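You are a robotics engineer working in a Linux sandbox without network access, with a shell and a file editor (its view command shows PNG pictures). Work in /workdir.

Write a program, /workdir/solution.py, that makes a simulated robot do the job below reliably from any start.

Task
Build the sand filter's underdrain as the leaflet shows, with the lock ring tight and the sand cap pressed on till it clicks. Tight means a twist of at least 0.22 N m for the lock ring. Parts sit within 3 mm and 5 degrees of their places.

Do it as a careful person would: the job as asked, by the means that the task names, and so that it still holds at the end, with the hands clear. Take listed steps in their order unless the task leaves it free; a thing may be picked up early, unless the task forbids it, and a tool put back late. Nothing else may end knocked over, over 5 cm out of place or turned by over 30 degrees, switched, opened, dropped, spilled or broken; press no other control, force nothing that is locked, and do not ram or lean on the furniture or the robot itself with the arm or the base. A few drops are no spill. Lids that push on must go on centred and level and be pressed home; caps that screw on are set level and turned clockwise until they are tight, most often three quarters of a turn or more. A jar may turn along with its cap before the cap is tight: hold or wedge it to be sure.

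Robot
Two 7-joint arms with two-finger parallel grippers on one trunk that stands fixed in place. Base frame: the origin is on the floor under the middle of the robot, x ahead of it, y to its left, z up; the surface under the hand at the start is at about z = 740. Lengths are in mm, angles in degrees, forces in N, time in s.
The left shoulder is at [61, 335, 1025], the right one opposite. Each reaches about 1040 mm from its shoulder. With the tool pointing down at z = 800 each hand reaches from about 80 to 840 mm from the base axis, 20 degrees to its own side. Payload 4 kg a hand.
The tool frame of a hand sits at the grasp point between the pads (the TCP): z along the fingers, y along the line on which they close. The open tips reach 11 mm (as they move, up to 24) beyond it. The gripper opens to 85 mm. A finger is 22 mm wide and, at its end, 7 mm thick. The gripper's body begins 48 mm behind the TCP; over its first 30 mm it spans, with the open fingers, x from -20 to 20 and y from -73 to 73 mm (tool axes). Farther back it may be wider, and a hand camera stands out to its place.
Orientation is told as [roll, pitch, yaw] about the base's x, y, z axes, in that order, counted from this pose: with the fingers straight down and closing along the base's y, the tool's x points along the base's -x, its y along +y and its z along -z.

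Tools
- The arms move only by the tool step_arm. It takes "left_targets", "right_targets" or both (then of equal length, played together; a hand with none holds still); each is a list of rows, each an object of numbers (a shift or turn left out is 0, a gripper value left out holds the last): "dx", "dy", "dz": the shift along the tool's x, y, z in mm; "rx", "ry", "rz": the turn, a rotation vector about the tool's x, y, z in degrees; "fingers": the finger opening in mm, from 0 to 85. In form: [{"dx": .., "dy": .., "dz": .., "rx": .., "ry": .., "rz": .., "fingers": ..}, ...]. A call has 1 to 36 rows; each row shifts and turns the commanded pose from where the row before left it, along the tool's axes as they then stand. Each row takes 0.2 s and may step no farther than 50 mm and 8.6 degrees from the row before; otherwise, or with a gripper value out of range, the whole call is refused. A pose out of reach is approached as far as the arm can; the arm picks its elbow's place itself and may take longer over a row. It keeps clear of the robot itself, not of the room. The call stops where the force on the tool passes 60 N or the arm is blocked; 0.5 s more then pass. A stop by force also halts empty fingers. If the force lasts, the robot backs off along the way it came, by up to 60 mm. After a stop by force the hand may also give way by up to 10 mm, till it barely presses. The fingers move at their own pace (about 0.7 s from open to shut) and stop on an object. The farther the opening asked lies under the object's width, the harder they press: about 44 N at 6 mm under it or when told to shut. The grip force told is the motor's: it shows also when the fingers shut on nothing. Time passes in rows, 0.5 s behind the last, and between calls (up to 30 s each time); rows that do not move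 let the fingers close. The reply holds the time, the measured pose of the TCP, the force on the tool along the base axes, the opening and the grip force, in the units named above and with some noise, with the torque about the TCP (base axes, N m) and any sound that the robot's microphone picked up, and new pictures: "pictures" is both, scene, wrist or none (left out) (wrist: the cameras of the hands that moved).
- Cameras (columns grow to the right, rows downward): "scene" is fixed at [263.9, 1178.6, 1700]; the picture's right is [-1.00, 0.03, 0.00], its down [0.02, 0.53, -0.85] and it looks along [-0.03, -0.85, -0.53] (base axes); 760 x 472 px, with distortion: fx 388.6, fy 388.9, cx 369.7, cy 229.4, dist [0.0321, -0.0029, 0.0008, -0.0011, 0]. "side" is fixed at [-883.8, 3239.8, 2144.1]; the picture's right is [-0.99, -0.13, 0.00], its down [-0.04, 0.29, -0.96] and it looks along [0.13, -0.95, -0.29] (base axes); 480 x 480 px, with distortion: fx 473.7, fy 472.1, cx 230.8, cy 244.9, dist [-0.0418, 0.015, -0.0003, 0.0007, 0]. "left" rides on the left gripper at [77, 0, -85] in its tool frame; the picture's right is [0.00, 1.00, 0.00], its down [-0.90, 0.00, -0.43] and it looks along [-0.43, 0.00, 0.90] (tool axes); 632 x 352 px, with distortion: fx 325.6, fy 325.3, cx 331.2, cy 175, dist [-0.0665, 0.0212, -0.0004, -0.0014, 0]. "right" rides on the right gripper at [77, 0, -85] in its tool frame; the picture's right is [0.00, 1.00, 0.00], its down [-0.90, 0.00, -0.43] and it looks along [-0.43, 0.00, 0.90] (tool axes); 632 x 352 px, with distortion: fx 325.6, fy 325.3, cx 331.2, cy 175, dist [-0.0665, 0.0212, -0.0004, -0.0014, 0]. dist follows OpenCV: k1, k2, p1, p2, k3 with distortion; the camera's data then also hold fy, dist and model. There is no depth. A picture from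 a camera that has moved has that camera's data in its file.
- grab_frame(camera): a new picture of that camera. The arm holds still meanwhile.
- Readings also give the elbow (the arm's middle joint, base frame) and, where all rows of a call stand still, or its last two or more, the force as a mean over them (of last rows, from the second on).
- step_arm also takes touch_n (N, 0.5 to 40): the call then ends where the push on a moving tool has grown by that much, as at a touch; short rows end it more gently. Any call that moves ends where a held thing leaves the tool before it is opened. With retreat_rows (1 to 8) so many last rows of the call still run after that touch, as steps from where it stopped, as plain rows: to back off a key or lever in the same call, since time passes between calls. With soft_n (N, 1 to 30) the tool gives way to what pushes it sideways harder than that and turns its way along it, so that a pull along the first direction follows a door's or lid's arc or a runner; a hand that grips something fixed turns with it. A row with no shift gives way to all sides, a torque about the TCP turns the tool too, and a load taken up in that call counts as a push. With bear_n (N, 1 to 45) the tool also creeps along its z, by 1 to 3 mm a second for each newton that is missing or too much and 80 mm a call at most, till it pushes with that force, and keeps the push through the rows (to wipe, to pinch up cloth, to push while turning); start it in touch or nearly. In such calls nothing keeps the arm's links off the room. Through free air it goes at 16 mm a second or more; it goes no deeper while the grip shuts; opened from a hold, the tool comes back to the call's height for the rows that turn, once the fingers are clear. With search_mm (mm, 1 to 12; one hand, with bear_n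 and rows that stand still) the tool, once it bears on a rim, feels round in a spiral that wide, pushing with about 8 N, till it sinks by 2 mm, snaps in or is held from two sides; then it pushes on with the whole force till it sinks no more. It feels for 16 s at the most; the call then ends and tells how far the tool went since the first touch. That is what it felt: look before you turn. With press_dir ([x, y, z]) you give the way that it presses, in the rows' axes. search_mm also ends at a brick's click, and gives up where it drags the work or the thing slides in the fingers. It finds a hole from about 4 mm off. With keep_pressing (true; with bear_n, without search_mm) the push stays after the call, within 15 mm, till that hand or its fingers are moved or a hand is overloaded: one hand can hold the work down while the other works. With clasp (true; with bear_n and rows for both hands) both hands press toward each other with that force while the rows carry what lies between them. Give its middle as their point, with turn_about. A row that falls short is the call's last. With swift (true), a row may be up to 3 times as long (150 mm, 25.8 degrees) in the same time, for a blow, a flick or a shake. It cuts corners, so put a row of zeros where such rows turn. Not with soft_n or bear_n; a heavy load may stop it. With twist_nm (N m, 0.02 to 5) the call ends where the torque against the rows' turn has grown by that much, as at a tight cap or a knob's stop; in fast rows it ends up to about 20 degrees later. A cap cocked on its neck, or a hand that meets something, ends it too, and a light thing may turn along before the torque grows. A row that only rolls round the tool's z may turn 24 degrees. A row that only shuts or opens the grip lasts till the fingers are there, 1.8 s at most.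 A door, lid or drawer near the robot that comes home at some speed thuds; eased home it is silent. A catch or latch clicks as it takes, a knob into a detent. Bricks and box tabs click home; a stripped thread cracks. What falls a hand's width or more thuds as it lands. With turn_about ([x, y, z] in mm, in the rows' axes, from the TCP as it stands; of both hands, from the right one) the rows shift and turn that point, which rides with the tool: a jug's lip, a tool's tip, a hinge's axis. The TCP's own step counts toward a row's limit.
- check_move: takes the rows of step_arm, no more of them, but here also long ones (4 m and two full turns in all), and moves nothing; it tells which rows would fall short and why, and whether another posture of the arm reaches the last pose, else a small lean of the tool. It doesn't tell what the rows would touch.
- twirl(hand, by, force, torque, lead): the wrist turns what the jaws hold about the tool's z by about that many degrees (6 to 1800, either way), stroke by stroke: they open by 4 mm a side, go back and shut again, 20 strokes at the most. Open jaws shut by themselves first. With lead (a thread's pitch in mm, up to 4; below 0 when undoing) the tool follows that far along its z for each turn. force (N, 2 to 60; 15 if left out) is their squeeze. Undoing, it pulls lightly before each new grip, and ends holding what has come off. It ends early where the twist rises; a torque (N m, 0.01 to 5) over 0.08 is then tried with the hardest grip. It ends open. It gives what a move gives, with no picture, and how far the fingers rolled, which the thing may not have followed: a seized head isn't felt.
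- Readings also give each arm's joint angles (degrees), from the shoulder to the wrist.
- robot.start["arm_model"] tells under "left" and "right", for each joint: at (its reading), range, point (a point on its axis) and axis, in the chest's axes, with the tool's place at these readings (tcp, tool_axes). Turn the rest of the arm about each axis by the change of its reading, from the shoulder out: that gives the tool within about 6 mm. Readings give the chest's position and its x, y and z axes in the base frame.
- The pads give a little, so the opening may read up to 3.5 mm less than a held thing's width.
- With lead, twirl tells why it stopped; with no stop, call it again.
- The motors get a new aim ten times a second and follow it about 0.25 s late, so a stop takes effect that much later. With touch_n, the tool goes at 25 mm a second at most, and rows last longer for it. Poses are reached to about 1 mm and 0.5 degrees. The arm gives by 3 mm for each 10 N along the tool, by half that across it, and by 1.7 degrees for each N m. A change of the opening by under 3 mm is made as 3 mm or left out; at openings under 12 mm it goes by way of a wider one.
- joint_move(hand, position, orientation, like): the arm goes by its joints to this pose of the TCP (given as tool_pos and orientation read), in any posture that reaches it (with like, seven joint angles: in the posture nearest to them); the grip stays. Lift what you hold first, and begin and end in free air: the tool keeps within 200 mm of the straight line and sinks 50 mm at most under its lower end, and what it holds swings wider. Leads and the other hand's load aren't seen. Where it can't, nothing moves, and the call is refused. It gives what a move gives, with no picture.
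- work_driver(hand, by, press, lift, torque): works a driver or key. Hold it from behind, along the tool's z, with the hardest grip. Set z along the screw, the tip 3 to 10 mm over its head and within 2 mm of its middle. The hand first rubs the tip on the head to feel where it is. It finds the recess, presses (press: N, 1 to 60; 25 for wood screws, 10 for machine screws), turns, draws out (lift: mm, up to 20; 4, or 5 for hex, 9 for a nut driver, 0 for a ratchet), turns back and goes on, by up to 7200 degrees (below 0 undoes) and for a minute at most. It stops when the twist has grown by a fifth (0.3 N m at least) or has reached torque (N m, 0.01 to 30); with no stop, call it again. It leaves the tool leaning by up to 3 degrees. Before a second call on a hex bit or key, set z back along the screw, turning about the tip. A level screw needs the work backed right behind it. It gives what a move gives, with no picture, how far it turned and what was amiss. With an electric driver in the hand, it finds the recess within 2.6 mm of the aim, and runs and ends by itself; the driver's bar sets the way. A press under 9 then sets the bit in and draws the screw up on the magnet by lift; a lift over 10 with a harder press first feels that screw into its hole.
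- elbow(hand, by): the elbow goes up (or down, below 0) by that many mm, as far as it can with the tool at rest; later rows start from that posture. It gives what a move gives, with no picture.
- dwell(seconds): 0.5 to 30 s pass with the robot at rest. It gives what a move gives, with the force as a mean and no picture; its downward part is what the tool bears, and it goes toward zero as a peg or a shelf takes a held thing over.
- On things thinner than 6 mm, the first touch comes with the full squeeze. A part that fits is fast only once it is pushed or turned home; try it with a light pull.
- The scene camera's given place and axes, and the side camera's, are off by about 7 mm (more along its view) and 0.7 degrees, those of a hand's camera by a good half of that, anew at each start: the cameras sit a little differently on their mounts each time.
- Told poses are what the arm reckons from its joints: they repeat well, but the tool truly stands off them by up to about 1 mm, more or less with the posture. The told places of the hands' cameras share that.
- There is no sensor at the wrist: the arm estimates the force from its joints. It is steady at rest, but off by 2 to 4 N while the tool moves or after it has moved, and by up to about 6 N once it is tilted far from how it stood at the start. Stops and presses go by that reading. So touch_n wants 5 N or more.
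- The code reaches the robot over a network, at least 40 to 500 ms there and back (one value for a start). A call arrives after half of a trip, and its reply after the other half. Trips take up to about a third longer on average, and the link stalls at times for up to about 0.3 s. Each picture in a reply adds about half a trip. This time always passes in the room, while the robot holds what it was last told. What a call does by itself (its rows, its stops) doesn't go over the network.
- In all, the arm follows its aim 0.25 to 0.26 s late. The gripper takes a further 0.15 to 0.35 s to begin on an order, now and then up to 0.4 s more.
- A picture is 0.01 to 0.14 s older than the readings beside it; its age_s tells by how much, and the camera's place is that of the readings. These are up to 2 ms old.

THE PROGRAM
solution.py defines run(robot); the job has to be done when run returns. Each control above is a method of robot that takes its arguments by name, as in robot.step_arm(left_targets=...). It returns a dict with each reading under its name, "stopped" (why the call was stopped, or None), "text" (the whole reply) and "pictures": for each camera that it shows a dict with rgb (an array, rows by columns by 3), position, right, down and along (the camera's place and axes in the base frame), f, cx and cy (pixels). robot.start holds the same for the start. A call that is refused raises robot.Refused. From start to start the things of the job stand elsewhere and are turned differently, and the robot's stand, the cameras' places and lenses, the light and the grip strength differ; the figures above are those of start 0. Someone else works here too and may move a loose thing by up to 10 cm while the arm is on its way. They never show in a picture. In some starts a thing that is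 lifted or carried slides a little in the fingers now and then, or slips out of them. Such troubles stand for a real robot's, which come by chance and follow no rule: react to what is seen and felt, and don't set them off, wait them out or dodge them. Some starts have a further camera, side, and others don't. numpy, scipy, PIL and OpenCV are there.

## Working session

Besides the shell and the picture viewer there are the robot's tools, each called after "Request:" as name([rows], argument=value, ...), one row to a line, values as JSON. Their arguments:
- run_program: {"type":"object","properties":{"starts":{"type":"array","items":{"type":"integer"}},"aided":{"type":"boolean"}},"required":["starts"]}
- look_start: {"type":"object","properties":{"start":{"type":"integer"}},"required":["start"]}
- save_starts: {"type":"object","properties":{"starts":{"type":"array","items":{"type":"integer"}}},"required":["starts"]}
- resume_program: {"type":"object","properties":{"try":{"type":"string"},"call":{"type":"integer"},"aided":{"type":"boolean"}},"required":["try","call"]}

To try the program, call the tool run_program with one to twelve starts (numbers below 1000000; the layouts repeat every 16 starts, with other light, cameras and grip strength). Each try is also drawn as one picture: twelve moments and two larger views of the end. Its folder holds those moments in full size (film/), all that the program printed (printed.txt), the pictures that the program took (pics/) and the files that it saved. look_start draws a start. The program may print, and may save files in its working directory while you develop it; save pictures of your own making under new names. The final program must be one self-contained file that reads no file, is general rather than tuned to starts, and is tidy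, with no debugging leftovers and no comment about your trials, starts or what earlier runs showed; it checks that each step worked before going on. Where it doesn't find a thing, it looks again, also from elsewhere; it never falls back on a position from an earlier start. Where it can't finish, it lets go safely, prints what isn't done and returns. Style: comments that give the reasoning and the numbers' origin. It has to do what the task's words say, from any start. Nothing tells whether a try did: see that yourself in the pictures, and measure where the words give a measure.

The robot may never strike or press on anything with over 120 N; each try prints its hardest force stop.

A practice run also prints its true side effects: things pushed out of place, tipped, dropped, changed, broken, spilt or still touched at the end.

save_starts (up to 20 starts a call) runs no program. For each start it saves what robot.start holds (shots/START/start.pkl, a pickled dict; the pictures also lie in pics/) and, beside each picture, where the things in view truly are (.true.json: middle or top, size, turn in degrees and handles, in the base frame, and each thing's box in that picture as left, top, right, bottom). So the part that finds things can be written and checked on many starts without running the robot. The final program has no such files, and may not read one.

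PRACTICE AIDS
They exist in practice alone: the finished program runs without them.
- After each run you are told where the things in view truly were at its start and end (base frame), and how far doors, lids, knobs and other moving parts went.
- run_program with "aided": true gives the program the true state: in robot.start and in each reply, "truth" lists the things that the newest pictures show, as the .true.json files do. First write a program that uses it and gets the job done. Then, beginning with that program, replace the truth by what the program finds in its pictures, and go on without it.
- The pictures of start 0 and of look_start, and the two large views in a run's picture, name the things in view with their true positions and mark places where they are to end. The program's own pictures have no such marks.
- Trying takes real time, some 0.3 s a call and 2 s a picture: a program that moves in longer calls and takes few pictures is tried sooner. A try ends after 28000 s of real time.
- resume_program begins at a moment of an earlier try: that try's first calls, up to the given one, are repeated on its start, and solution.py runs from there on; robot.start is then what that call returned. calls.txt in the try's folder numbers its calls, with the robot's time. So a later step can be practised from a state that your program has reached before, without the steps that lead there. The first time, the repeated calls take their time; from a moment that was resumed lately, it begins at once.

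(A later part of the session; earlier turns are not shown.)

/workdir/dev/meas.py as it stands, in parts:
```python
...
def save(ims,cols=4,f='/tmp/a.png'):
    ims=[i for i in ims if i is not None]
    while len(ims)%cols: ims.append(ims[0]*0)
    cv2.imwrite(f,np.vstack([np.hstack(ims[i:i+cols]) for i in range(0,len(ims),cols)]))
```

Request:
run_program(starts=[400,401,402,403,404,405,406,407,408,409,410,411])

```text
start 400: the program ran to its end; ended at 686 s after 427 calls; force stops 0; side effects: none; picture: runs/065_start400/film.png
truly, at the start (base frame, mm): filter hub middle [582.0, -8.0, 772.0], turned -15.0 degrees; slotted lateral middle [736.0, 177.0, 754.0], turned -77.0 degrees; slotted lateral middle [629.0, 322.0, 754.0], turned 38.0 degrees; slotted lateral middle [775.0, 280.0, 754.0], turned 164.0 degrees; slotted lateral middle [761.0, 422.0, 754.0], turned 96.0 degrees; slotted lateral middle [473.0, 296.0, 754.0], turned -140.0 degrees; slotted lateral middle [455.0, 192.0, 754.0], turned 1.0 degrees; slotted lateral middle [450.0, 114.0, 754.0], turned -154.0 degrees; slotted lateral middle [571.0, 177.0, 754.0], turned -113.0 degrees; hub cover middle [398.0, -293.0, 747.0], turned -136.0 degrees; sealing ring middle [512.0, -150.0, 744.0], turned 33.0 degrees; standpipe middle [838.0, -268.0, 827.0], turned -99.0 degrees; diffuser basket middle [627.0, -447.0, 756.0], turned 28.0 degrees; diffuser shield middle [465.0, 9.0, 746.0], turned 130.0 degrees; lock ring middle [376.0, -122.0, 748.0], turned -165.0 degrees; sand cap middle [611.0, -217.0, 751.0], turned -4.0 degrees
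truly, at the end (base frame, mm): filter hub middle [503.0, 30.0, 772.0], turned -39.0 degrees; slotted lateral middle [512.0, -54.0, 754.0], turned -83.0 degrees; slotted lateral middle [569.0, -23.0, 754.0], turned -38.0 degrees; slotted lateral middle [494.0, 113.0, 754.0], turned 96.0 degrees; slotted lateral middle [556.0, 95.0, 754.0], turned 52.0 degrees; slotted lateral middle [438.0, 82.0, 754.0], turned 141.0 degrees; slotted lateral middle [587.0, 39.0, 754.0], turned 7.0 degrees; slotted lateral middle [420.0, 20.0, 754.0], turned -174.0 degrees; slotted lateral middle [451.0, -36.0, 754.0], turned -129.0 degrees; hub cover middle [503.0, 30.0, 771.0], turned -122.0 degrees; sealing ring middle [503.0, 30.0, 782.0], turned 22.0 degrees; standpipe middle [503.0, 30.0, 861.0], turned -59.0 degrees; diffuser basket middle [504.0, 29.0, 905.0], turned 84.0 degrees; diffuser shield middle [503.0, 30.0, 927.0], turned 145.0 degrees; lock ring middle [503.0, 30.0, 794.0], turned -46.0 degrees; sand cap middle [503.0, 30.0, 949.0], turned 21.0 degrees
Setback: the hub cover isn't between the fingers
The lock ring holds a twist of 0.36 N m.
The underdrain is built.

start 401: the program ran to its end; ended at 784 s after 461 calls; force stops 0; side effects: none; picture: runs/065_start401/film.png
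truly, at the start (base frame, mm): filter hub middle [599.0, -111.0, 772.0], turned 0.0 degrees; slotted lateral middle [813.0, 182.0, 754.0], turned -10.0 degrees; slotted lateral middle [664.0, 113.0, 754.0], turned 103.0 degrees; slotted lateral middle [509.0, 61.0, 754.0], turned -156.0 degrees; slotted lateral middle [820.0, 292.0, 754.0], turned 70.0 degrees; slotted lateral middle [470.0, 361.0, 754.0], turned -101.0 degrees; slotted lateral middle [498.0, 157.0, 754.0], turned 171.0 degrees; slotted lateral middle [604.0, 259.0, 754.0], turned -88.0 degrees; slotted lateral middle [874.0, 390.0, 754.0], turned -5.0 degrees; hub cover middle [467.0, -156.0, 747.0], turned 17.0 degrees; sealing ring middle [522.0, -385.0, 744.0], turned -27.0 degrees; standpipe middle [827.0, -141.0, 827.0], turned 112.0 degrees; diffuser basket middle [766.0, -215.0, 756.0], turned 14.0 degrees; diffuser shield middle [484.0, -36.0, 746.0], turned -62.0 degrees; lock ring middle [656.0, -510.0, 748.0], turned 2.0 degrees; sand cap middle [488.0, -254.0, 751.0], turned -91.0 degrees
truly, at the end (base frame, mm): filter hub middle [554.0, -33.0, 772.0], turned -42.0 degrees; slotted lateral middle [637.0, -27.0, 754.0], turned 5.0 degrees; slotted lateral middle [609.0, 30.0, 754.0], turned 50.0 degrees; slotted lateral middle [469.0, -37.0, 754.0], turned -178.0 degrees; slotted lateral middle [548.0, 51.0, 754.0], turned 94.0 degrees; slotted lateral middle [497.0, -95.0, 754.0], turned -133.0 degrees; slotted lateral middle [491.0, 23.0, 754.0], turned 138.0 degrees; slotted lateral middle [558.0, -117.0, 754.0], turned -87.0 degrees; slotted lateral middle [617.0, -89.0, 754.0], turned -41.0 degrees; hub cover middle [554.0, -34.0, 771.0], turned -42.0 degrees; sealing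 ring middle [554.0, -34.0, 782.0], turned -11.0 degrees; standpipe middle [554.0, -34.0, 861.0], turned 127.0 degrees; diffuser basket middle [554.0, -33.0, 905.0], turned 39.0 degrees; diffuser shield middle [554.0, -33.0, 927.0], turned -82.0 degrees; lock ring middle [554.0, -33.0, 794.0], turned 153.0 degrees; sand cap middle [554.0, -34.0, 949.0], turned -66.0 degrees
The lock ring holds a twist of 0.34 N m.
The underdrain is built.

start 402: the program ran to its end; ended at 740 s after 429 calls; force stops 0; side effects: none; picture: runs/065_start402/film.png
truly, at the start (base frame, mm): filter hub middle [398.0, -19.0, 772.0], turned -73.0 degrees; slotted lateral middle [368.0, 168.0, 754.0], turned 101.0 degrees; slotted lateral middle [654.0, 84.0, 754.0], turned -84.0 degrees; slotted lateral middle [598.0, 242.0, 754.0], turned 12.0 degrees; slotted lateral middle [759.0, 240.0, 754.0], turned 175.0 degrees; slotted lateral middle [385.0, 352.0, 754.0], turned -120.0 degrees; slotted lateral middle [484.0, 207.0, 754.0], turned 112.0 degrees; slotted lateral middle [521.0, 47.0, 754.0], turned -38.0 degrees; slotted lateral middle [559.0, 391.0, 754.0], turned -13.0 degrees; hub cover middle [383.0, -241.0, 747.0], turned 144.0 degrees; sealing ring middle [413.0, -351.0, 744.0], turned -166.0 degrees; standpipe middle [492.0, -429.0, 827.0], turned 51.0 degrees; diffuser basket middle [524.0, -324.0, 756.0], turned 33.0 degrees; diffuser shield middle [594.0, -90.0, 746.0], turned -23.0 degrees; lock ring middle [370.0, -129.0, 748.0], turned 91.0 degrees; sand cap middle [558.0, -463.0, 751.0], turned -127.0 degrees
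truly, at the end (base frame, mm): filter hub middle [462.0, 31.0, 772.0], turned -85.0 degrees; slotted lateral middle [454.0, 115.0, 754.0], turned 96.0 degrees; slotted lateral middle [408.0, -34.0, 754.0], turned -130.0 degrees; slotted lateral middle [545.0, 40.0, 754.0], turned 7.0 degrees; slotted lateral middle [397.0, 85.0, 754.0], turned 140.0 degrees; slotted lateral middle [378.0, 24.0, 754.0], turned -175.0 degrees; slotted lateral middle [515.0, 97.0, 754.0], turned 52.0 degrees; slotted lateral middle [528.0, -22.0, 754.0], turned -38.0 degrees; slotted lateral middle [470.0, -53.0, 754.0], turned -84.0 degrees; hub cover middle [462.0, 31.0, 771.0], turned 138.0 degrees; standpipe middle [462.0, 31.0, 861.0], turned 106.0 degrees; diffuser basket middle [463.0, 31.0, 905.0], turned 73.0 degrees; diffuser shield middle [463.0, 30.0, 927.0], turned 2.0 degrees; lock ring middle [462.0, 31.0, 794.0], turned -149.0 degrees; pipe holder middle [630.0, -385.0, 753.0], turned -90.0 degrees
The lock ring holds a twist of 0.34 N m.
The underdrain is built.

start 403: the program ran to its end; ended at 849 s after 430 calls; force stops 0; side effects: none; picture: runs/065_start403/film.png
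truly, at the start (base frame, mm): filter hub middle [606.0, 113.0, 772.0], turned -104.0 degrees; slotted lateral middle [336.0, 166.0, 754.0], turned -167.0 degrees; slotted lateral middle [756.0, 300.0, 754.0], turned 149.0 degrees; slotted lateral middle [397.0, 282.0, 754.0], turned -63.0 degrees; slotted lateral middle [356.0, 8.0, 754.0], turned -96.0 degrees; slotted lateral middle [301.0, 296.0, 754.0], turned -49.0 degrees; slotted lateral middle [606.0, 426.0, 754.0], turned -6.0 degrees; slotted lateral middle [450.0, 81.0, 754.0], turned 129.0 degrees; slotted lateral middle [529.0, 315.0, 754.0], turned -46.0 degrees; hub cover middle [487.0, -104.0, 747.0], turned -168.0 degrees; sealing ring middle [381.0, -360.0, 744.0], turned 45.0 degrees; standpipe middle [487.0, -455.0, 827.0], turned 102.0 degrees; diffuser basket middle [601.0, -262.0, 756.0], turned 101.0 degrees; lock ring middle [594.0, -118.0, 748.0], turned -97.0 degrees; sand cap middle [463.0, -200.0, 751.0], turned -58.0 degrees; pipe holder middle [580.0, -385.0, 753.0], turned -90.0 degrees
truly, at the end (base frame, mm): filter hub middle [520.0, 90.0, 772.0], turned -121.0 degrees; slotted lateral middle [448.0, 133.0, 754.0], turned 149.0 degrees; slotted lateral middle [500.0, 171.0, 754.0], turned 104.0 degrees; slotted lateral middle [478.0, 18.0, 754.0], turned -120.0 degrees; slotted lateral middle [542.0, 9.0, 754.0], turned -75.0 degrees; slotted lateral middle [593.0, 47.0, 754.0], turned -31.0 degrees; slotted lateral middle [602.0, 111.0, 754.0], turned 14.0 degrees; slotted lateral middle [564.0, 162.0, 754.0], turned 59.0 degrees; slotted lateral middle [439.0, 69.0, 754.0], turned -165.0 degrees; hub cover middle [520.0, 90.0, 771.0], turned -179.0 degrees; standpipe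 middle [520.0, 90.0, 861.0], turned 157.0 degrees; diffuser shield middle [520.0, 90.0, 927.0], turned 98.0 degrees; pipe holder middle [580.0, -385.0, 753.0], turned -90.0 degrees
The lock ring holds a twist of 0.37 N m.
The underdrain is built.

start 404: the program ran to its end; ended at 824 s after 504 calls; force stops 0; side effects: none; picture: runs/065_start404/film.png
truly, at the start (base frame, mm): filter hub middle [778.0, 60.0, 772.0], turned -1.0 degrees; slotted lateral middle [723.0, 502.0, 754.0], turned -93.0 degrees; slotted lateral middle [776.0, 311.0, 754.0], turned 112.0 degrees; slotted lateral middle [580.0, 215.0, 754.0], turned -16.0 degrees; slotted lateral middle [488.0, 265.0, 754.0], turned -91.0 degrees; slotted lateral middle [482.0, 504.0, 754.0], turned -76.0 degrees; slotted lateral middle [644.0, 569.0, 754.0], turned -61.0 degrees; slotted lateral middle [633.0, 403.0, 754.0], turned 91.0 degrees; slotted lateral middle [758.0, 220.0, 754.0], turned 180.0 degrees; hub cover middle [538.0, -311.0, 747.0], turned 118.0 degrees; sealing ring middle [548.0, -175.0, 744.0], turned -146.0 degrees; standpipe middle [829.0, -247.0, 827.0], turned 27.0 degrees; diffuser basket middle [653.0, 75.0, 756.0], turned -13.0 degrees; diffuser shield middle [789.0, -354.0, 746.0], turned -165.0 degrees; lock ring middle [503.0, -24.0, 748.0], turned -95.0 degrees; sand cap middle [732.0, -68.0, 751.0], turned 19.0 degrees
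truly, at the end (base frame, mm): filter hub middle [553.0, 0.0, 772.0], turned -40.0 degrees; slotted lateral middle [469.0, -7.0, 754.0], turned -175.0 degrees; slotted lateral middle [606.0, 65.0, 754.0], turned 51.0 degrees; slotted lateral middle [637.0, 8.0, 754.0], turned 7.0 degrees; slotted lateral middle [545.0, 84.0, 754.0], turned 95.0 degrees; slotted lateral middle [499.0, -65.0, 754.0], turned -130.0 degrees; slotted lateral middle [561.0, -84.0, 754.0], turned -84.0 degrees; slotted lateral middle [618.0, -53.0, 754.0], turned -39.0 degrees; slotted lateral middle [488.0, 54.0, 754.0], turned 140.0 degrees; hub cover middle [553.0, 1.0, 771.0], turned 119.0 degrees; standpipe middle [554.0, 0.0, 861.0], turned 57.0 degrees; diffuser basket middle [554.0, 0.0, 905.0], turned -33.0 degrees; diffuser shield middle [553.0, 1.0, 927.0], turned -125.0 degrees; lock ring middle [553.0, 0.0, 794.0], turned 9.0 degrees; sand cap middle [554.0, 0.0, 949.0], turned 4.0 degrees
The lock ring holds a twist of 0.38 N m.
The underdrain is built.

start 405: the program ran to its end; ended at 1070 s after 532 calls; force stops 0; side effects: none; picture: runs/065_start405/film.png
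truly, at the start (base frame, mm): filter hub middle [555.0, 4.0, 772.0], turned -171.0 degrees; slotted lateral middle [571.0, 113.0, 754.0], turned -21.0 degrees; slotted lateral middle [522.0, 241.0, 754.0], turned -133.0 degrees; slotted lateral middle [748.0, 254.0, 754.0], turned 33.0 degrees; slotted lateral middle [731.0, 162.0, 754.0], turned -164.0 degrees; slotted lateral middle [533.0, 394.0, 754.0], turned -134.0 degrees; slotted lateral middle [654.0, 341.0, 754.0], turned -3.0 degrees; slotted lateral middle [781.0, 486.0, 754.0], turned -52.0 degrees; slotted lateral middle [845.0, 349.0, 754.0], turned -107.0 degrees; hub cover middle [497.0, -360.0, 747.0], turned 2.0 degrees; sealing ring middle [573.0, -131.0, 744.0], turned 80.0 degrees; standpipe middle [688.0, -39.0, 827.0], turned -71.0 degrees; diffuser basket middle [752.0, -159.0, 756.0], turned 28.0 degrees; diffuser shield middle [619.0, -299.0, 746.0], turned 123.0 degrees; lock ring middle [676.0, 41.0, 748.0], turned 21.0 degrees; sand cap middle [447.0, 14.0, 751.0], turned 175.0 degrees
truly, at the end (base frame, mm): filter hub middle [551.0, 37.0, 772.0], turned 143.0 degrees; slotted lateral middle [563.0, -46.0, 754.0], turned -81.0 degrees; slotted lateral middle [501.0, -30.0, 754.0], turned -126.0 degrees; slotted lateral middle [602.0, 104.0, 754.0], turned 53.0 degrees; slotted lateral middle [485.0, 88.0, 754.0], turned 142.0 degrees; slotted lateral middle [468.0, 25.0, 754.0], turned -172.0 degrees; slotted lateral middle [635.0, 49.0, 754.0], turned 9.0 degrees; slotted lateral middle [540.0, 120.0, 754.0], turned 97.0 degrees; slotted lateral middle [619.0, -13.0, 754.0], turned -36.0 degrees; hub cover middle [551.0, 37.0, 771.0], turned -31.0 degrees; sealing ring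 middle [550.0, 37.0, 782.0], turned 89.0 degrees; standpipe middle [551.0, 37.0, 861.0], turned -55.0 degrees; diffuser basket middle [551.0, 37.0, 905.0], turned 53.0 degrees; lock ring middle [551.0, 37.0, 794.0], turned 113.0 degrees; sand cap middle [551.0, 37.0, 949.0], turned -176.0 degrees
The lock ring holds a twist of 0.33 N m.
The underdrain is built.

start 406: the program ran to its end; ended at 758 s after 442 calls; force stops 0; side effects: none; picture: runs/065_start406/film.png
truly, at the start (base frame, mm): filter hub middle [527.0, 110.0, 772.0], turned 101.0 degrees; slotted lateral middle [406.0, 147.0, 754.0], turned 64.0 degrees; slotted lateral middle [402.0, 470.0, 754.0], turned -91.0 degrees; slotted lateral middle [580.0, 333.0, 754.0], turned 92.0 degrees; slotted lateral middle [640.0, 296.0, 754.0], turned -88.0 degrees; slotted lateral middle [472.0, 310.0, 754.0], turned 113.0 degrees; slotted lateral middle [360.0, 280.0, 754.0], turned 12.0 degrees; slotted lateral middle [656.0, 183.0, 754.0], turned -47.0 degrees; slotted lateral middle [797.0, 317.0, 754.0], turned -21.0 degrees; hub cover middle [662.0, -90.0, 747.0], turned -78.0 degrees; sealing ring middle [354.0, -113.0, 744.0], turned 26.0 degrees; standpipe middle [391.0, -13.0, 827.0], turned 80.0 degrees; diffuser basket middle [484.0, -93.0, 756.0], turned 40.0 degrees; diffuser shield middle [487.0, -355.0, 746.0], turned -19.0 degrees; lock ring middle [638.0, 18.0, 748.0], turned 101.0 degrees; sand cap middle [770.0, -300.0, 751.0], turned 155.0 degrees
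truly, at the end (base frame, mm): filter hub middle [480.0, 91.0, 772.0], turned 56.0 degrees; slotted lateral middle [526.0, 161.0, 754.0], turned 57.0 degrees; slotted lateral middle [397.0, 75.0, 754.0], turned -169.0 degrees; slotted lateral middle [562.0, 108.0, 754.0], turned 12.0 degrees; slotted lateral middle [433.0, 21.0, 754.0], turned -123.0 degrees; slotted lateral middle [463.0, 173.0, 754.0], turned 102.0 degrees; slotted lateral middle [550.0, 45.0, 754.0], turned -33.0 degrees; slotted lateral middle [496.0, 9.0, 754.0], turned -78.0 degrees; slotted lateral middle [410.0, 138.0, 754.0], turned 146.0 degrees; hub cover middle [480.0, 91.0, 771.0], turned -76.0 degrees; sealing ring middle [480.0, 91.0, 782.0], turned 7.0 degrees; standpipe middle [480.0, 91.0, 861.0], turned 100.0 degrees; diffuser basket middle [479.0, 92.0, 905.0], turned 60.0 degrees; diffuser shield middle [480.0, 91.0, 927.0], turned 32.0 degrees; lock ring middle [480.0, 91.0, 794.0], turned -106.0 degrees; sand cap middle [480.0, 91.0, 949.0], turned -165.0 degrees
Setback: the slotted lateral isn't between the fingers
The lock ring holds a twist of 0.32 N m.
The underdrain is built.

start 407: the program ran to its end; ended at 788 s after 449 calls; force stops 0; side effects: none; picture: runs/065_start407/film.png
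truly, at the start (base frame, mm): filter hub middle [558.0, -90.0, 772.0], turned -83.0 degrees; slotted lateral middle [384.0, 32.0, 754.0], turned 177.0 degrees; slotted lateral middle [526.0, 230.0, 754.0], turned -3.0 degrees; slotted lateral middle [530.0, 28.0, 754.0], turned -81.0 degrees; slotted lateral middle [651.0, 185.0, 754.0], turned -63.0 degrees; slotted lateral middle [404.0, 303.0, 754.0], turned 151.0 degrees; slotted lateral middle [431.0, 444.0, 754.0], turned 105.0 degrees; slotted lateral middle [662.0, 437.0, 754.0], turned 54.0 degrees; slotted lateral middle [564.0, 362.0, 754.0], turned -104.0 degrees; hub cover middle [399.0, -66.0, 747.0], turned 11.0 degrees; sealing ring middle [363.0, -179.0, 744.0], turned 88.0 degrees; standpipe middle [539.0, -377.0, 827.0], turned 129.0 degrees; diffuser basket middle [627.0, 75.0, 756.0], turned -172.0 degrees; diffuser shield middle [666.0, -236.0, 746.0], turned -115.0 degrees; lock ring middle [507.0, -273.0, 748.0], turned 137.0 degrees; sand cap middle [569.0, -194.0, 751.0], turned 76.0 degrees
truly, at the end (base frame, mm): filter hub middle [444.0, 122.0, 772.0], turned -122.0 degrees; slotted lateral middle [373.0, 166.0, 754.0], turned 148.0 degrees; slotted lateral middle [489.0, 193.0, 754.0], turned 58.0 degrees; slotted lateral middle [400.0, 50.0, 754.0], turned -122.0 degrees; slotted lateral middle [463.0, 40.0, 754.0], turned -76.0 degrees; slotted lateral middle [426.0, 204.0, 754.0], turned 103.0 degrees; slotted lateral middle [516.0, 77.0, 754.0], turned -32.0 degrees; slotted lateral middle [526.0, 140.0, 754.0], turned 13.0 degrees; slotted lateral middle [362.0, 103.0, 754.0], turned -167.0 degrees; hub cover middle [444.0, 122.0, 771.0], turned 10.0 degrees; sealing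 ring middle [445.0, 121.0, 782.0], turned 87.0 degrees; standpipe middle [444.0, 122.0, 861.0], turned 179.0 degrees; diffuser basket middle [445.0, 121.0, 905.0], turned -162.0 degrees; diffuser shield middle [444.0, 121.0, 927.0], turned -81.0 degrees; lock ring middle [444.0, 122.0, 794.0], turned -81.0 degrees; sand cap middle [444.0, 122.0, 949.0], turned 111.0 degrees
The lock ring holds a twist of 0.32 N m.
The underdrain is built.

start 408: the program ran to its end; ended at 793 s after 427 calls; force stops 0; side effects: none; picture: runs/065_start408/film.png
truly, at the start (base frame, mm): filter hub middle [403.0, 108.0, 772.0], turned -21.0 degrees; slotted lateral middle [646.0, 340.0, 754.0], turned 139.0 degrees; slotted lateral middle [555.0, 43.0, 754.0], turned 17.0 degrees; slotted lateral middle [722.0, 105.0, 754.0], turned 98.0 degrees; slotted lateral middle [532.0, 207.0, 754.0], turned 174.0 degrees; slotted lateral middle [367.0, 288.0, 754.0], turned 124.0 degrees; slotted lateral middle [534.0, 127.0, 754.0], turned 7.0 degrees; slotted lateral middle [429.0, 486.0, 754.0], turned 48.0 degrees; slotted lateral middle [652.0, 508.0, 754.0], turned 127.0 degrees; hub cover middle [472.0, -215.0, 747.0], turned -86.0 degrees; sealing ring middle [440.0, -340.0, 744.0], turned 33.0 degrees; standpipe middle [640.0, 119.0, 827.0], turned 146.0 degrees; diffuser basket middle [666.0, -426.0, 756.0], turned 14.0 degrees; diffuser shield middle [525.0, -95.0, 746.0], turned 105.0 degrees; lock ring middle [615.0, -105.0, 748.0], turned 164.0 degrees; sand cap middle [592.0, -375.0, 751.0], turned 41.0 degrees
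truly, at the end (base frame, mm): filter hub middle [452.0, 0.0, 772.0], turned -41.0 degrees; slotted lateral middle [447.0, 84.0, 754.0], turned 94.0 degrees; slotted lateral middle [536.0, 5.0, 754.0], turned 3.0 degrees; slotted lateral middle [458.0, -84.0, 754.0], turned -86.0 degrees; slotted lateral middle [389.0, 55.0, 754.0], turned 139.0 degrees; slotted lateral middle [508.0, 64.0, 754.0], turned 48.0 degrees; slotted lateral middle [515.0, -55.0, 754.0], turned -41.0 degrees; slotted lateral middle [397.0, -63.0, 754.0], turned -131.0 degrees; slotted lateral middle [368.0, -6.0, 754.0], turned -176.0 degrees; hub cover middle [452.0, 0.0, 771.0], turned -101.0 degrees; standpipe middle [452.0, 1.0, 861.0], turned 120.0 degrees; diffuser basket middle [451.0, 0.0, 905.0], turned 68.0 degrees; lock ring middle [452.0, 0.0, 794.0], turned -60.0 degrees
The lock ring holds a twist of 0.35 N m.
Setback: the standpipe isn't where it was
The underdrain is built.

start 409: the program ran to its end; ended at 758 s after 425 calls; force stops 0; side effects: none; picture: runs/065_start409/film.png
truly, at the start (base frame, mm): filter hub middle [581.0, -119.0, 772.0], turned -171.0 degrees; slotted lateral middle [519.0, 190.0, 754.0], turned -168.0 degrees; slotted lateral middle [400.0, 226.0, 754.0], turned 109.0 degrees; slotted lateral middle [730.0, 104.0, 754.0], turned 114.0 degrees; slotted lateral middle [655.0, -4.0, 754.0], turned -179.0 degrees; slotted lateral middle [600.0, 79.0, 754.0], turned 159.0 degrees; slotted lateral middle [510.0, -18.0, 754.0], turned -177.0 degrees; slotted lateral middle [659.0, 217.0, 754.0], turned -19.0 degrees; slotted lateral middle [623.0, 360.0, 754.0], turned 71.0 degrees; hub cover middle [421.0,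 -385.0, 747.0], turned 97.0 degrees; sealing ring middle [413.0, -40.0, 744.0], turned 173.0 degrees; standpipe middle [750.0, -473.0, 827.0], turned 15.0 degrees; diffuser basket middle [619.0, -256.0, 756.0], turned 119.0 degrees; diffuser shield middle [480.0, -255.0, 746.0], turned 80.0 degrees; lock ring middle [429.0, -509.0, 748.0], turned 94.0 degrees; sand cap middle [529.0, -366.0, 751.0], turned -81.0 degrees
truly, at the end (base frame, mm): filter hub middle [564.0, 60.0, 772.0], turned 151.0 degrees; slotted lateral middle [491.0, 101.0, 754.0], turned 151.0 degrees; slotted lateral middle [645.0, 82.0, 754.0], turned 16.0 degrees; slotted lateral middle [605.0, 133.0, 754.0], turned 61.0 degrees; slotted lateral middle [542.0, 140.0, 754.0], turned 106.0 degrees; slotted lateral middle [523.0, -14.0, 754.0], turned -119.0 degrees; slotted lateral middle [484.0, 37.0, 754.0], turned -164.0 degrees; slotted lateral middle [587.0, -21.0, 754.0], turned -74.0 degrees; slotted lateral middle [637.0, 18.0, 754.0], turned -29.0 degrees; hub cover middle [565.0, 60.0, 771.0], turned 116.0 degrees; sealing ring middle [564.0, 60.0, 782.0], turned 127.0 degrees; standpipe middle [564.0, 60.0, 861.0], turned 60.0 degrees; diffuser basket middle [564.0, 60.0, 905.0], turned 143.0 degrees; pipe holder middle [680.0, -385.0, 753.0], turned -90.0 degrees
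The lock ring holds a twist of 0.33 N m.
The underdrain is built.

start 410: the program ran to its end; ended at 740 s after 440 calls; force stops 0; side effects: none; picture: runs/065_start410/film.png
truly, at the start (base frame, mm): filter hub middle [767.0, -22.0, 772.0], turned -162.0 degrees; slotted lateral middle [593.0, 144.0, 754.0], turned 114.0 degrees; slotted lateral middle [442.0, 272.0, 754.0], turned -54.0 degrees; slotted lateral middle [701.0, 117.0, 754.0], turned -114.0 degrees; slotted lateral middle [600.0, 31.0, 754.0], turned -132.0 degrees; slotted lateral middle [519.0, 288.0, 754.0], turned 96.0 degrees; slotted lateral middle [644.0, 348.0, 754.0], turned -62.0 degrees; slotted lateral middle [480.0, 74.0, 754.0], turned -120.0 degrees; slotted lateral middle [774.0, 360.0, 754.0], turned 90.0 degrees; hub cover middle [753.0, -236.0, 747.0], turned 88.0 degrees; sealing ring middle [523.0, -367.0, 744.0], turned -9.0 degrees; standpipe middle [589.0, -344.0, 827.0], turned 60.0 degrees; diffuser basket middle [491.0, -85.0, 756.0], turned 162.0 degrees; diffuser shield middle [638.0, -163.0, 746.0], turned 88.0 degrees; lock ring middle [712.0, -519.0, 748.0], turned -94.0 degrees; sand cap middle [566.0, -493.0, 751.0], turned 173.0 degrees
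truly, at the end (base frame, mm): filter hub middle [557.0, 3.0, 772.0], turned -173.0 degrees; slotted lateral middle [547.0, 86.0, 754.0], turned 97.0 degrees; slotted lateral middle [491.0, 55.0, 754.0], turned 142.0 degrees; slotted lateral middle [505.0, -64.0, 754.0], turned -128.0 degrees; slotted lateral middle [623.0, -49.0, 754.0], turned -38.0 degrees; slotted lateral middle [609.0, 69.0, 754.0], turned 52.0 degrees; slotted lateral middle [567.0, -81.0, 754.0], turned -83.0 degrees; slotted lateral middle [474.0, -8.0, 754.0], turned -172.0 degrees; slotted lateral middle [640.0, 13.0, 754.0], turned 7.0 degrees; hub cover middle [557.0, 4.0, 771.0], turned 87.0 degrees; sealing ring middle [557.0, 4.0, 782.0], turned 11.0 degrees; standpipe middle [557.0, 4.0, 861.0], turned 100.0 degrees; diffuser basket middle [557.0, 4.0, 905.0], turned 177.0 degrees; diffuser shield middle [557.0, 4.0, 927.0], turned 103.0 degrees; lock ring middle [557.0, 3.0, 794.0], turned 106.0 degrees; sand cap middle [557.0, 4.0, 949.0], turned -131.0 degrees
Setback: the slotted lateral isn't between the fingers
The lock ring holds a twist of 0.39 N m.
The underdrain is built.

start 411: the program ran to its end; ended at 749 s after 436 calls; force stops 0; side effects: none; picture: runs/065_start411/film.png
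truly, at the start (base frame, mm): filter hub middle [438.0, 276.0, 772.0], turned 71.0 degrees; slotted lateral middle [446.0, -110.0, 754.0], turned 93.0 degrees; slotted lateral middle [616.0, 187.0, 754.0], turned 118.0 degrees; slotted lateral middle [609.0, -27.0, 754.0], turned -41.0 degrees; slotted lateral middle [469.0, 59.0, 754.0], turned -89.0 degrees; slotted lateral middle [725.0, 395.0, 754.0], turned 97.0 degrees; slotted lateral middle [444.0, 421.0, 754.0], turned -37.0 degrees; slotted lateral middle [629.0, 373.0, 754.0], turned -90.0 degrees; slotted lateral middle [576.0, 78.0, 754.0], turned 0.0 degrees; hub cover middle [837.0, -269.0, 747.0], turned -177.0 degrees; sealing ring middle [643.0, -430.0, 744.0], turned -136.0 degrees; standpipe middle [684.0, -222.0, 827.0], turned -77.0 degrees; diffuser basket middle [462.0, -238.0, 756.0], turned 118.0 degrees; diffuser shield middle [813.0, -383.0, 746.0], turned -33.0 degrees; lock ring middle [618.0, -157.0, 748.0], turned -4.0 degrees; sand cap middle [469.0, -435.0, 751.0], turned -123.0 degrees
truly, at the end (base frame, mm): filter hub middle [504.0, -1.0, 772.0], turned 51.0 degrees; slotted lateral middle [495.0, 83.0, 754.0], turned 96.0 degrees; slotted lateral middle [557.0, 64.0, 754.0], turned 51.0 degrees; slotted lateral middle [513.0, -84.0, 754.0], turned -84.0 degrees; slotted lateral middle [451.0, -66.0, 754.0], turned -128.0 degrees; slotted lateral middle [587.0, 8.0, 754.0], turned 6.0 degrees; slotted lateral middle [438.0, 52.0, 754.0], turned 142.0 degrees; slotted lateral middle [420.0, -10.0, 754.0], turned -173.0 degrees; slotted lateral middle [569.0, -53.0, 754.0], turned -39.0 degrees; hub cover middle [505.0, -1.0, 771.0], turned -171.0 degrees; standpipe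 middle [504.0, -1.0, 861.0], turned -52.0 degrees; diffuser basket middle [505.0, -1.0, 905.0], turned 143.0 degrees; diffuser shield middle [504.0, -1.0, 927.0], turned 7.0 degrees; lock ring middle [504.0, -1.0, 794.0], turned 122.0 degrees; sand cap middle [504.0, -1.0, 949.0], turned -68.0 degrees
The lock ring holds a twist of 0.32 N m.
The underdrain is built.
```

```bash
cd /workdir && export OMP_NUM_THREADS=1 OPENBLAS_NUM_THREADS=1; python3 - <<'E'
import glob,os
from PIL import Image, ImageDraw
ims=[]
for s in range(400,412):
    fs=sorted(f for f in glob.glob(f'runs/065_start{s}/pics/*.png') if 'left' in f or 'right' in f)
    im=Image.open(fs[-1]).convert('RGB'); ImageDraw.Draw(im).text((5,5),f'{s} {os.path.basename(fs[-1])}',fill=(255,255,0)); ims.append(im)
w,h=ims[0].size
sh=Image.new('RGB',(w*3,h*4))
for i,im in enumerate(ims): sh.paste(im.resize((w,h)),((i%3)*w,(i//3)*h))
sh.save('/tmp/a.png'); print(sh.size)
E
cat runs/065_start408/printed.txt; ls runs/065_start408/pics/*.png | tail -30
```

```text
(1896, 1408)
The lock ring holds a twist of 0.35 N m.
Setback: the standpipe isn't where it was
The underdrain is built.
runs/065_start408/pics/293_right.png
runs/065_start408/pics/297_right.png
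runs/065_start408/pics/311_right.png
runs/065_start408/pics/313_right.png
runs/065_start408/pics/376_right.png
runs/065_start408/pics/380_left.png
runs/065_start408/pics/382_left.png
runs/065_start408/pics/386_left.png
runs/065_start408/pics/392_left.png
runs/065_start408/pics/395_right.png
runs/065_start408/pics/398_right.png
runs/065_start408/pics/402_right.png
runs/065_start408/pics/406_right.png
runs/065_start408/pics/410_right.png
runs/065_start408/pics/412_right.png
runs/065_start408/pics/414_right.png
runs/065_start408/pics/418_right.png
runs/065_start408/pics/424_right.png
runs/065_start408/pics/426_right.png
runs/065_start408/pics/428_right.png
runs/065_start408/pics/432_right.png
runs/065_start408/pics/439_right.png
runs/065_start408/pics/441_right.png
runs/065_start408/pics/444_right.png
runs/065_start408/pics/449_right.png
runs/065_start408/pics/457_right.png
runs/065_start408/pics/464_right.png
runs/065_start408/pics/466_right.png
runs/065_start408/pics/468_right.png
runs/065_start408/pics/470_right.png
```

View /tmp/a.png

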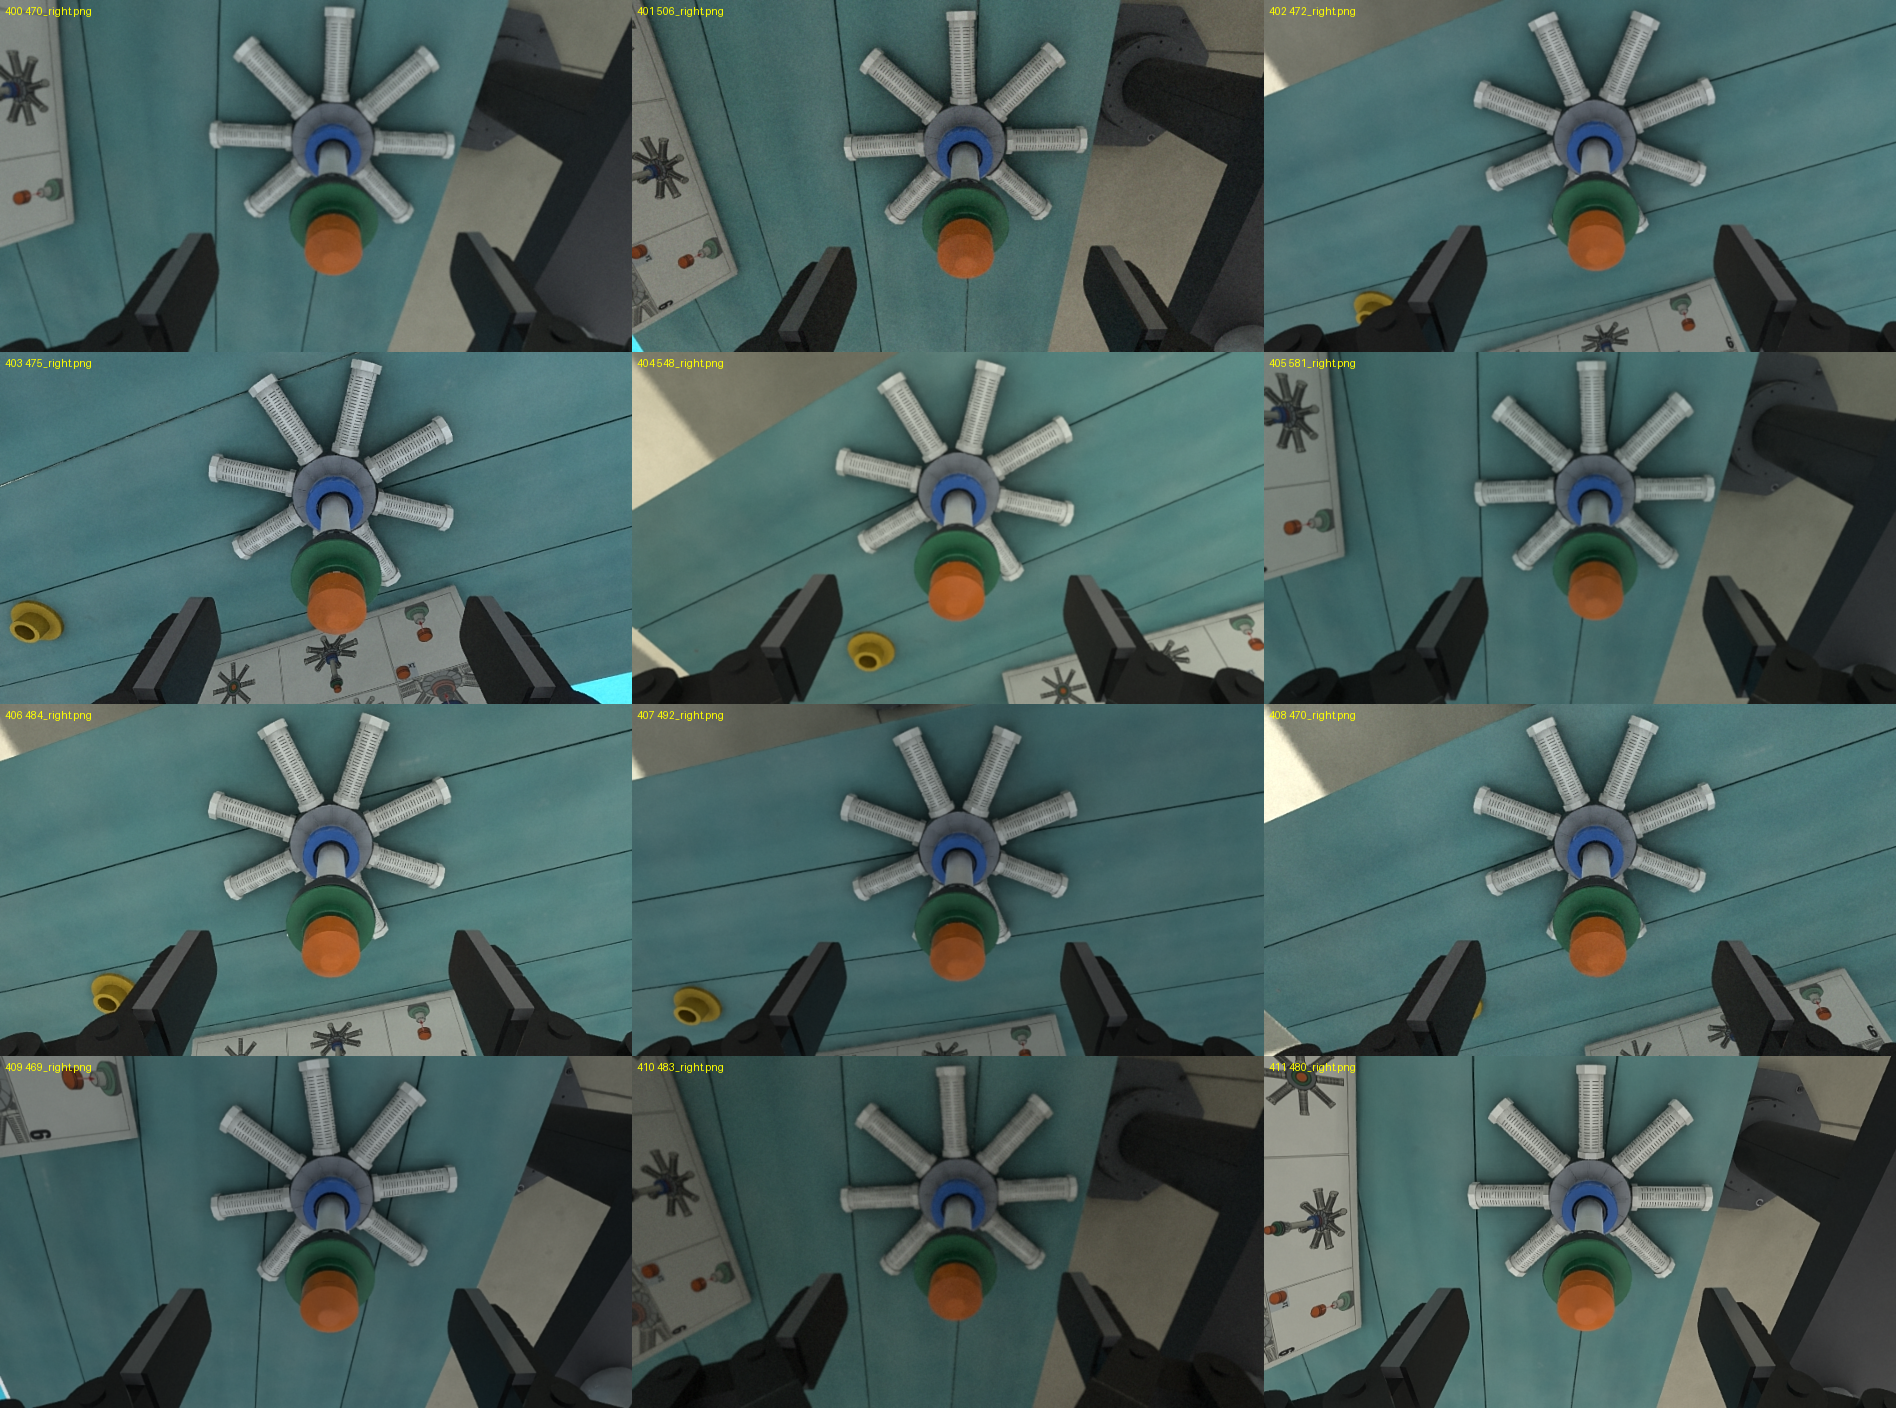

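```bash
cd /workdir && ls runs/065_start400; head -c 900 runs/065_start400/calls.txt; echo; for s in $(seq 400 411); do echo "$s: $(grep -ciE 'click|snap' runs/065_start$s/calls.txt) clicks; thud $(grep -ciE 'thud' runs/065_start$s/calls.txt); left: $(grep -ciE 'leaves|left the|slip' runs/065_start$s/calls.txt)"; done; grep -n "isn't between" -B14 -A3 solution.py | head -90
```

```text
calls.txt
film
film.png
pics
printed.txt
solution.py
1 7.8 s step_arm
2 10.2 s step_arm
3 11.5 s step_arm
4 11.6 s grab_frame
5 13.9 s step_arm
6 13.9 s grab_frame
7 16.1 s step_arm
8 16.2 s grab_frame
9 18.4 s step_arm
10 18.5 s grab_frame
11 22.6 s step_arm
12 22.6 s grab_frame
13 25.1 s step_arm
14 25.1 s grab_frame
15 28.3 s step_arm
16 36.1 s step_arm
17 38.7 s step_arm
18 38.8 s grab_frame
19 41.0 s step_arm
20 41.1 s grab_frame
21 43.3 s step_arm
22 43.4 s grab_frame
23 45.4 s step_arm
24 45.4 s grab_frame
25 49.5 s step_arm
26 49.5 s grab_frame
27 52.1 s step_arm
28 52.2 s grab_frame
29 55.5 s step_arm
30 67.7 s step_arm
31 67.8 s grab_frame
32 70.8 s step_arm
33 70.9 s grab_frame
34 74.2 s step_arm
35 74.2 s grab_frame
36 77.7 s step_arm
37 77.8 s grab_frame
38 81.0 s step_arm
39 81.1 s grab_frame
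40 84.0 s step_arm
41 84.0 s grab_frame
42 97.4 s step_arm
43 101.1 s step_arm
44 101.2 s grab_frame
45 104.2 s step_arm
46 104.3 s gra
400: 0 clicks; thud 0; left: 0
401: 0 clicks; thud 0; left: 0
402: 0 clicks; thud 0; left: 0
403: 0 clicks; thud 0; left: 0
404: 0 clicks; thud 0; left: 0
405: 0 clicks; thud 0; left: 0
406: 0 clicks; thud 0; left: 0
407: 0 clicks; thud 0; left: 0
408: 0 clicks; thud 0; left: 0
409: 0 clicks; thud 0; left: 0
410: 0 clicks; thud 0; left: 0
411: 0 clicks; thud 0; left: 0
1444-        planned, relative = thing.pose, inverse(thing.pose) @ grasp.tool
1445-        self.misses.append(grasp)               # until it has worked
1446-        self.travel(arm, viewpoint(grasp.tool), fingers=grasp.opening)
1447-        arm.raise_elbow()
1448-        if thing not in self.world.observe(arm.look()):
1449-            thing.doubt = max(thing.doubt, 30.0)
1450-        if thing.doubt or not alike(planned, thing.pose, 10, 10):
1451-            raise Setback("the %s isn't where it was" % kind.name)
1452-        tool = thing.pose @ relative
1453-        self.come_down(arm, tool)
1454-        # It may have been moved while the hand came down. This slanting view is less exact than
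1455-        # the one from above, so it serves as the reference for later views of the held thing.
1456-        fit = refine([arm.look()], kind, thing.pose, (4, 2, 4, 0.3, 6, 2), arm.tool[:3, :3], self.world.others(thing))
1457-        if fit.support < 0.55 or norm(carry(fit.pose, kind.middle) - thing.middle) > 4:
1458:            raise Setback("the %s isn't between the fingers" % kind.name)
1459-        arm.bias = inverse(arm.tool) @ fit.pose @ inverse(thing.pose) @ arm.tool
1460-        arm.set_fingers(grasp.width - 11)
1461-        if not grasp.width - 6 < arm.opening < grasp.width + 2:
```

```bash
cd /workdir && cat > dev/sheet2.py <<'E'
import sys,glob,os
from PIL import Image, ImageDraw
run,a,b,cols,sc=sys.argv[1],int(sys.argv[2]),int(sys.argv[3]),int(sys.argv[4]),float(sys.argv[5])
fs=[f for f in sorted(glob.glob(f'runs/{run}/pics/*.png')) if ('left' in f or 'right' in f) and a<=int(os.path.basename(f)[:3])<=b]
w,h=int(632*sc),int(352*sc)
sh=Image.new('RGB',(w*cols,h*((len(fs)+cols-1)//cols)))
for i,f in enumerate(fs):
    im=Image.open(f).convert('RGB').resize((w,h)); ImageDraw.Draw(im).text((3,3),os.path.basename(f)[:-4],fill=(255,255,0)); sh.paste(im,((i%cols)*w,(i//cols)*h))
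sh.save(sys.argv[6] if len(sys.argv)>6 else '/tmp/a.png'); print(len(fs),sh.size)
E
python3 dev/sheet2.py 065_start408 376 432 4 0.7 /tmp/a.png; python3 dev/sheet2.py 065_start400 235 285 4 0.6 /tmp/b.png
```

```text
17 (1768, 1230)
15 (1516, 844)
```

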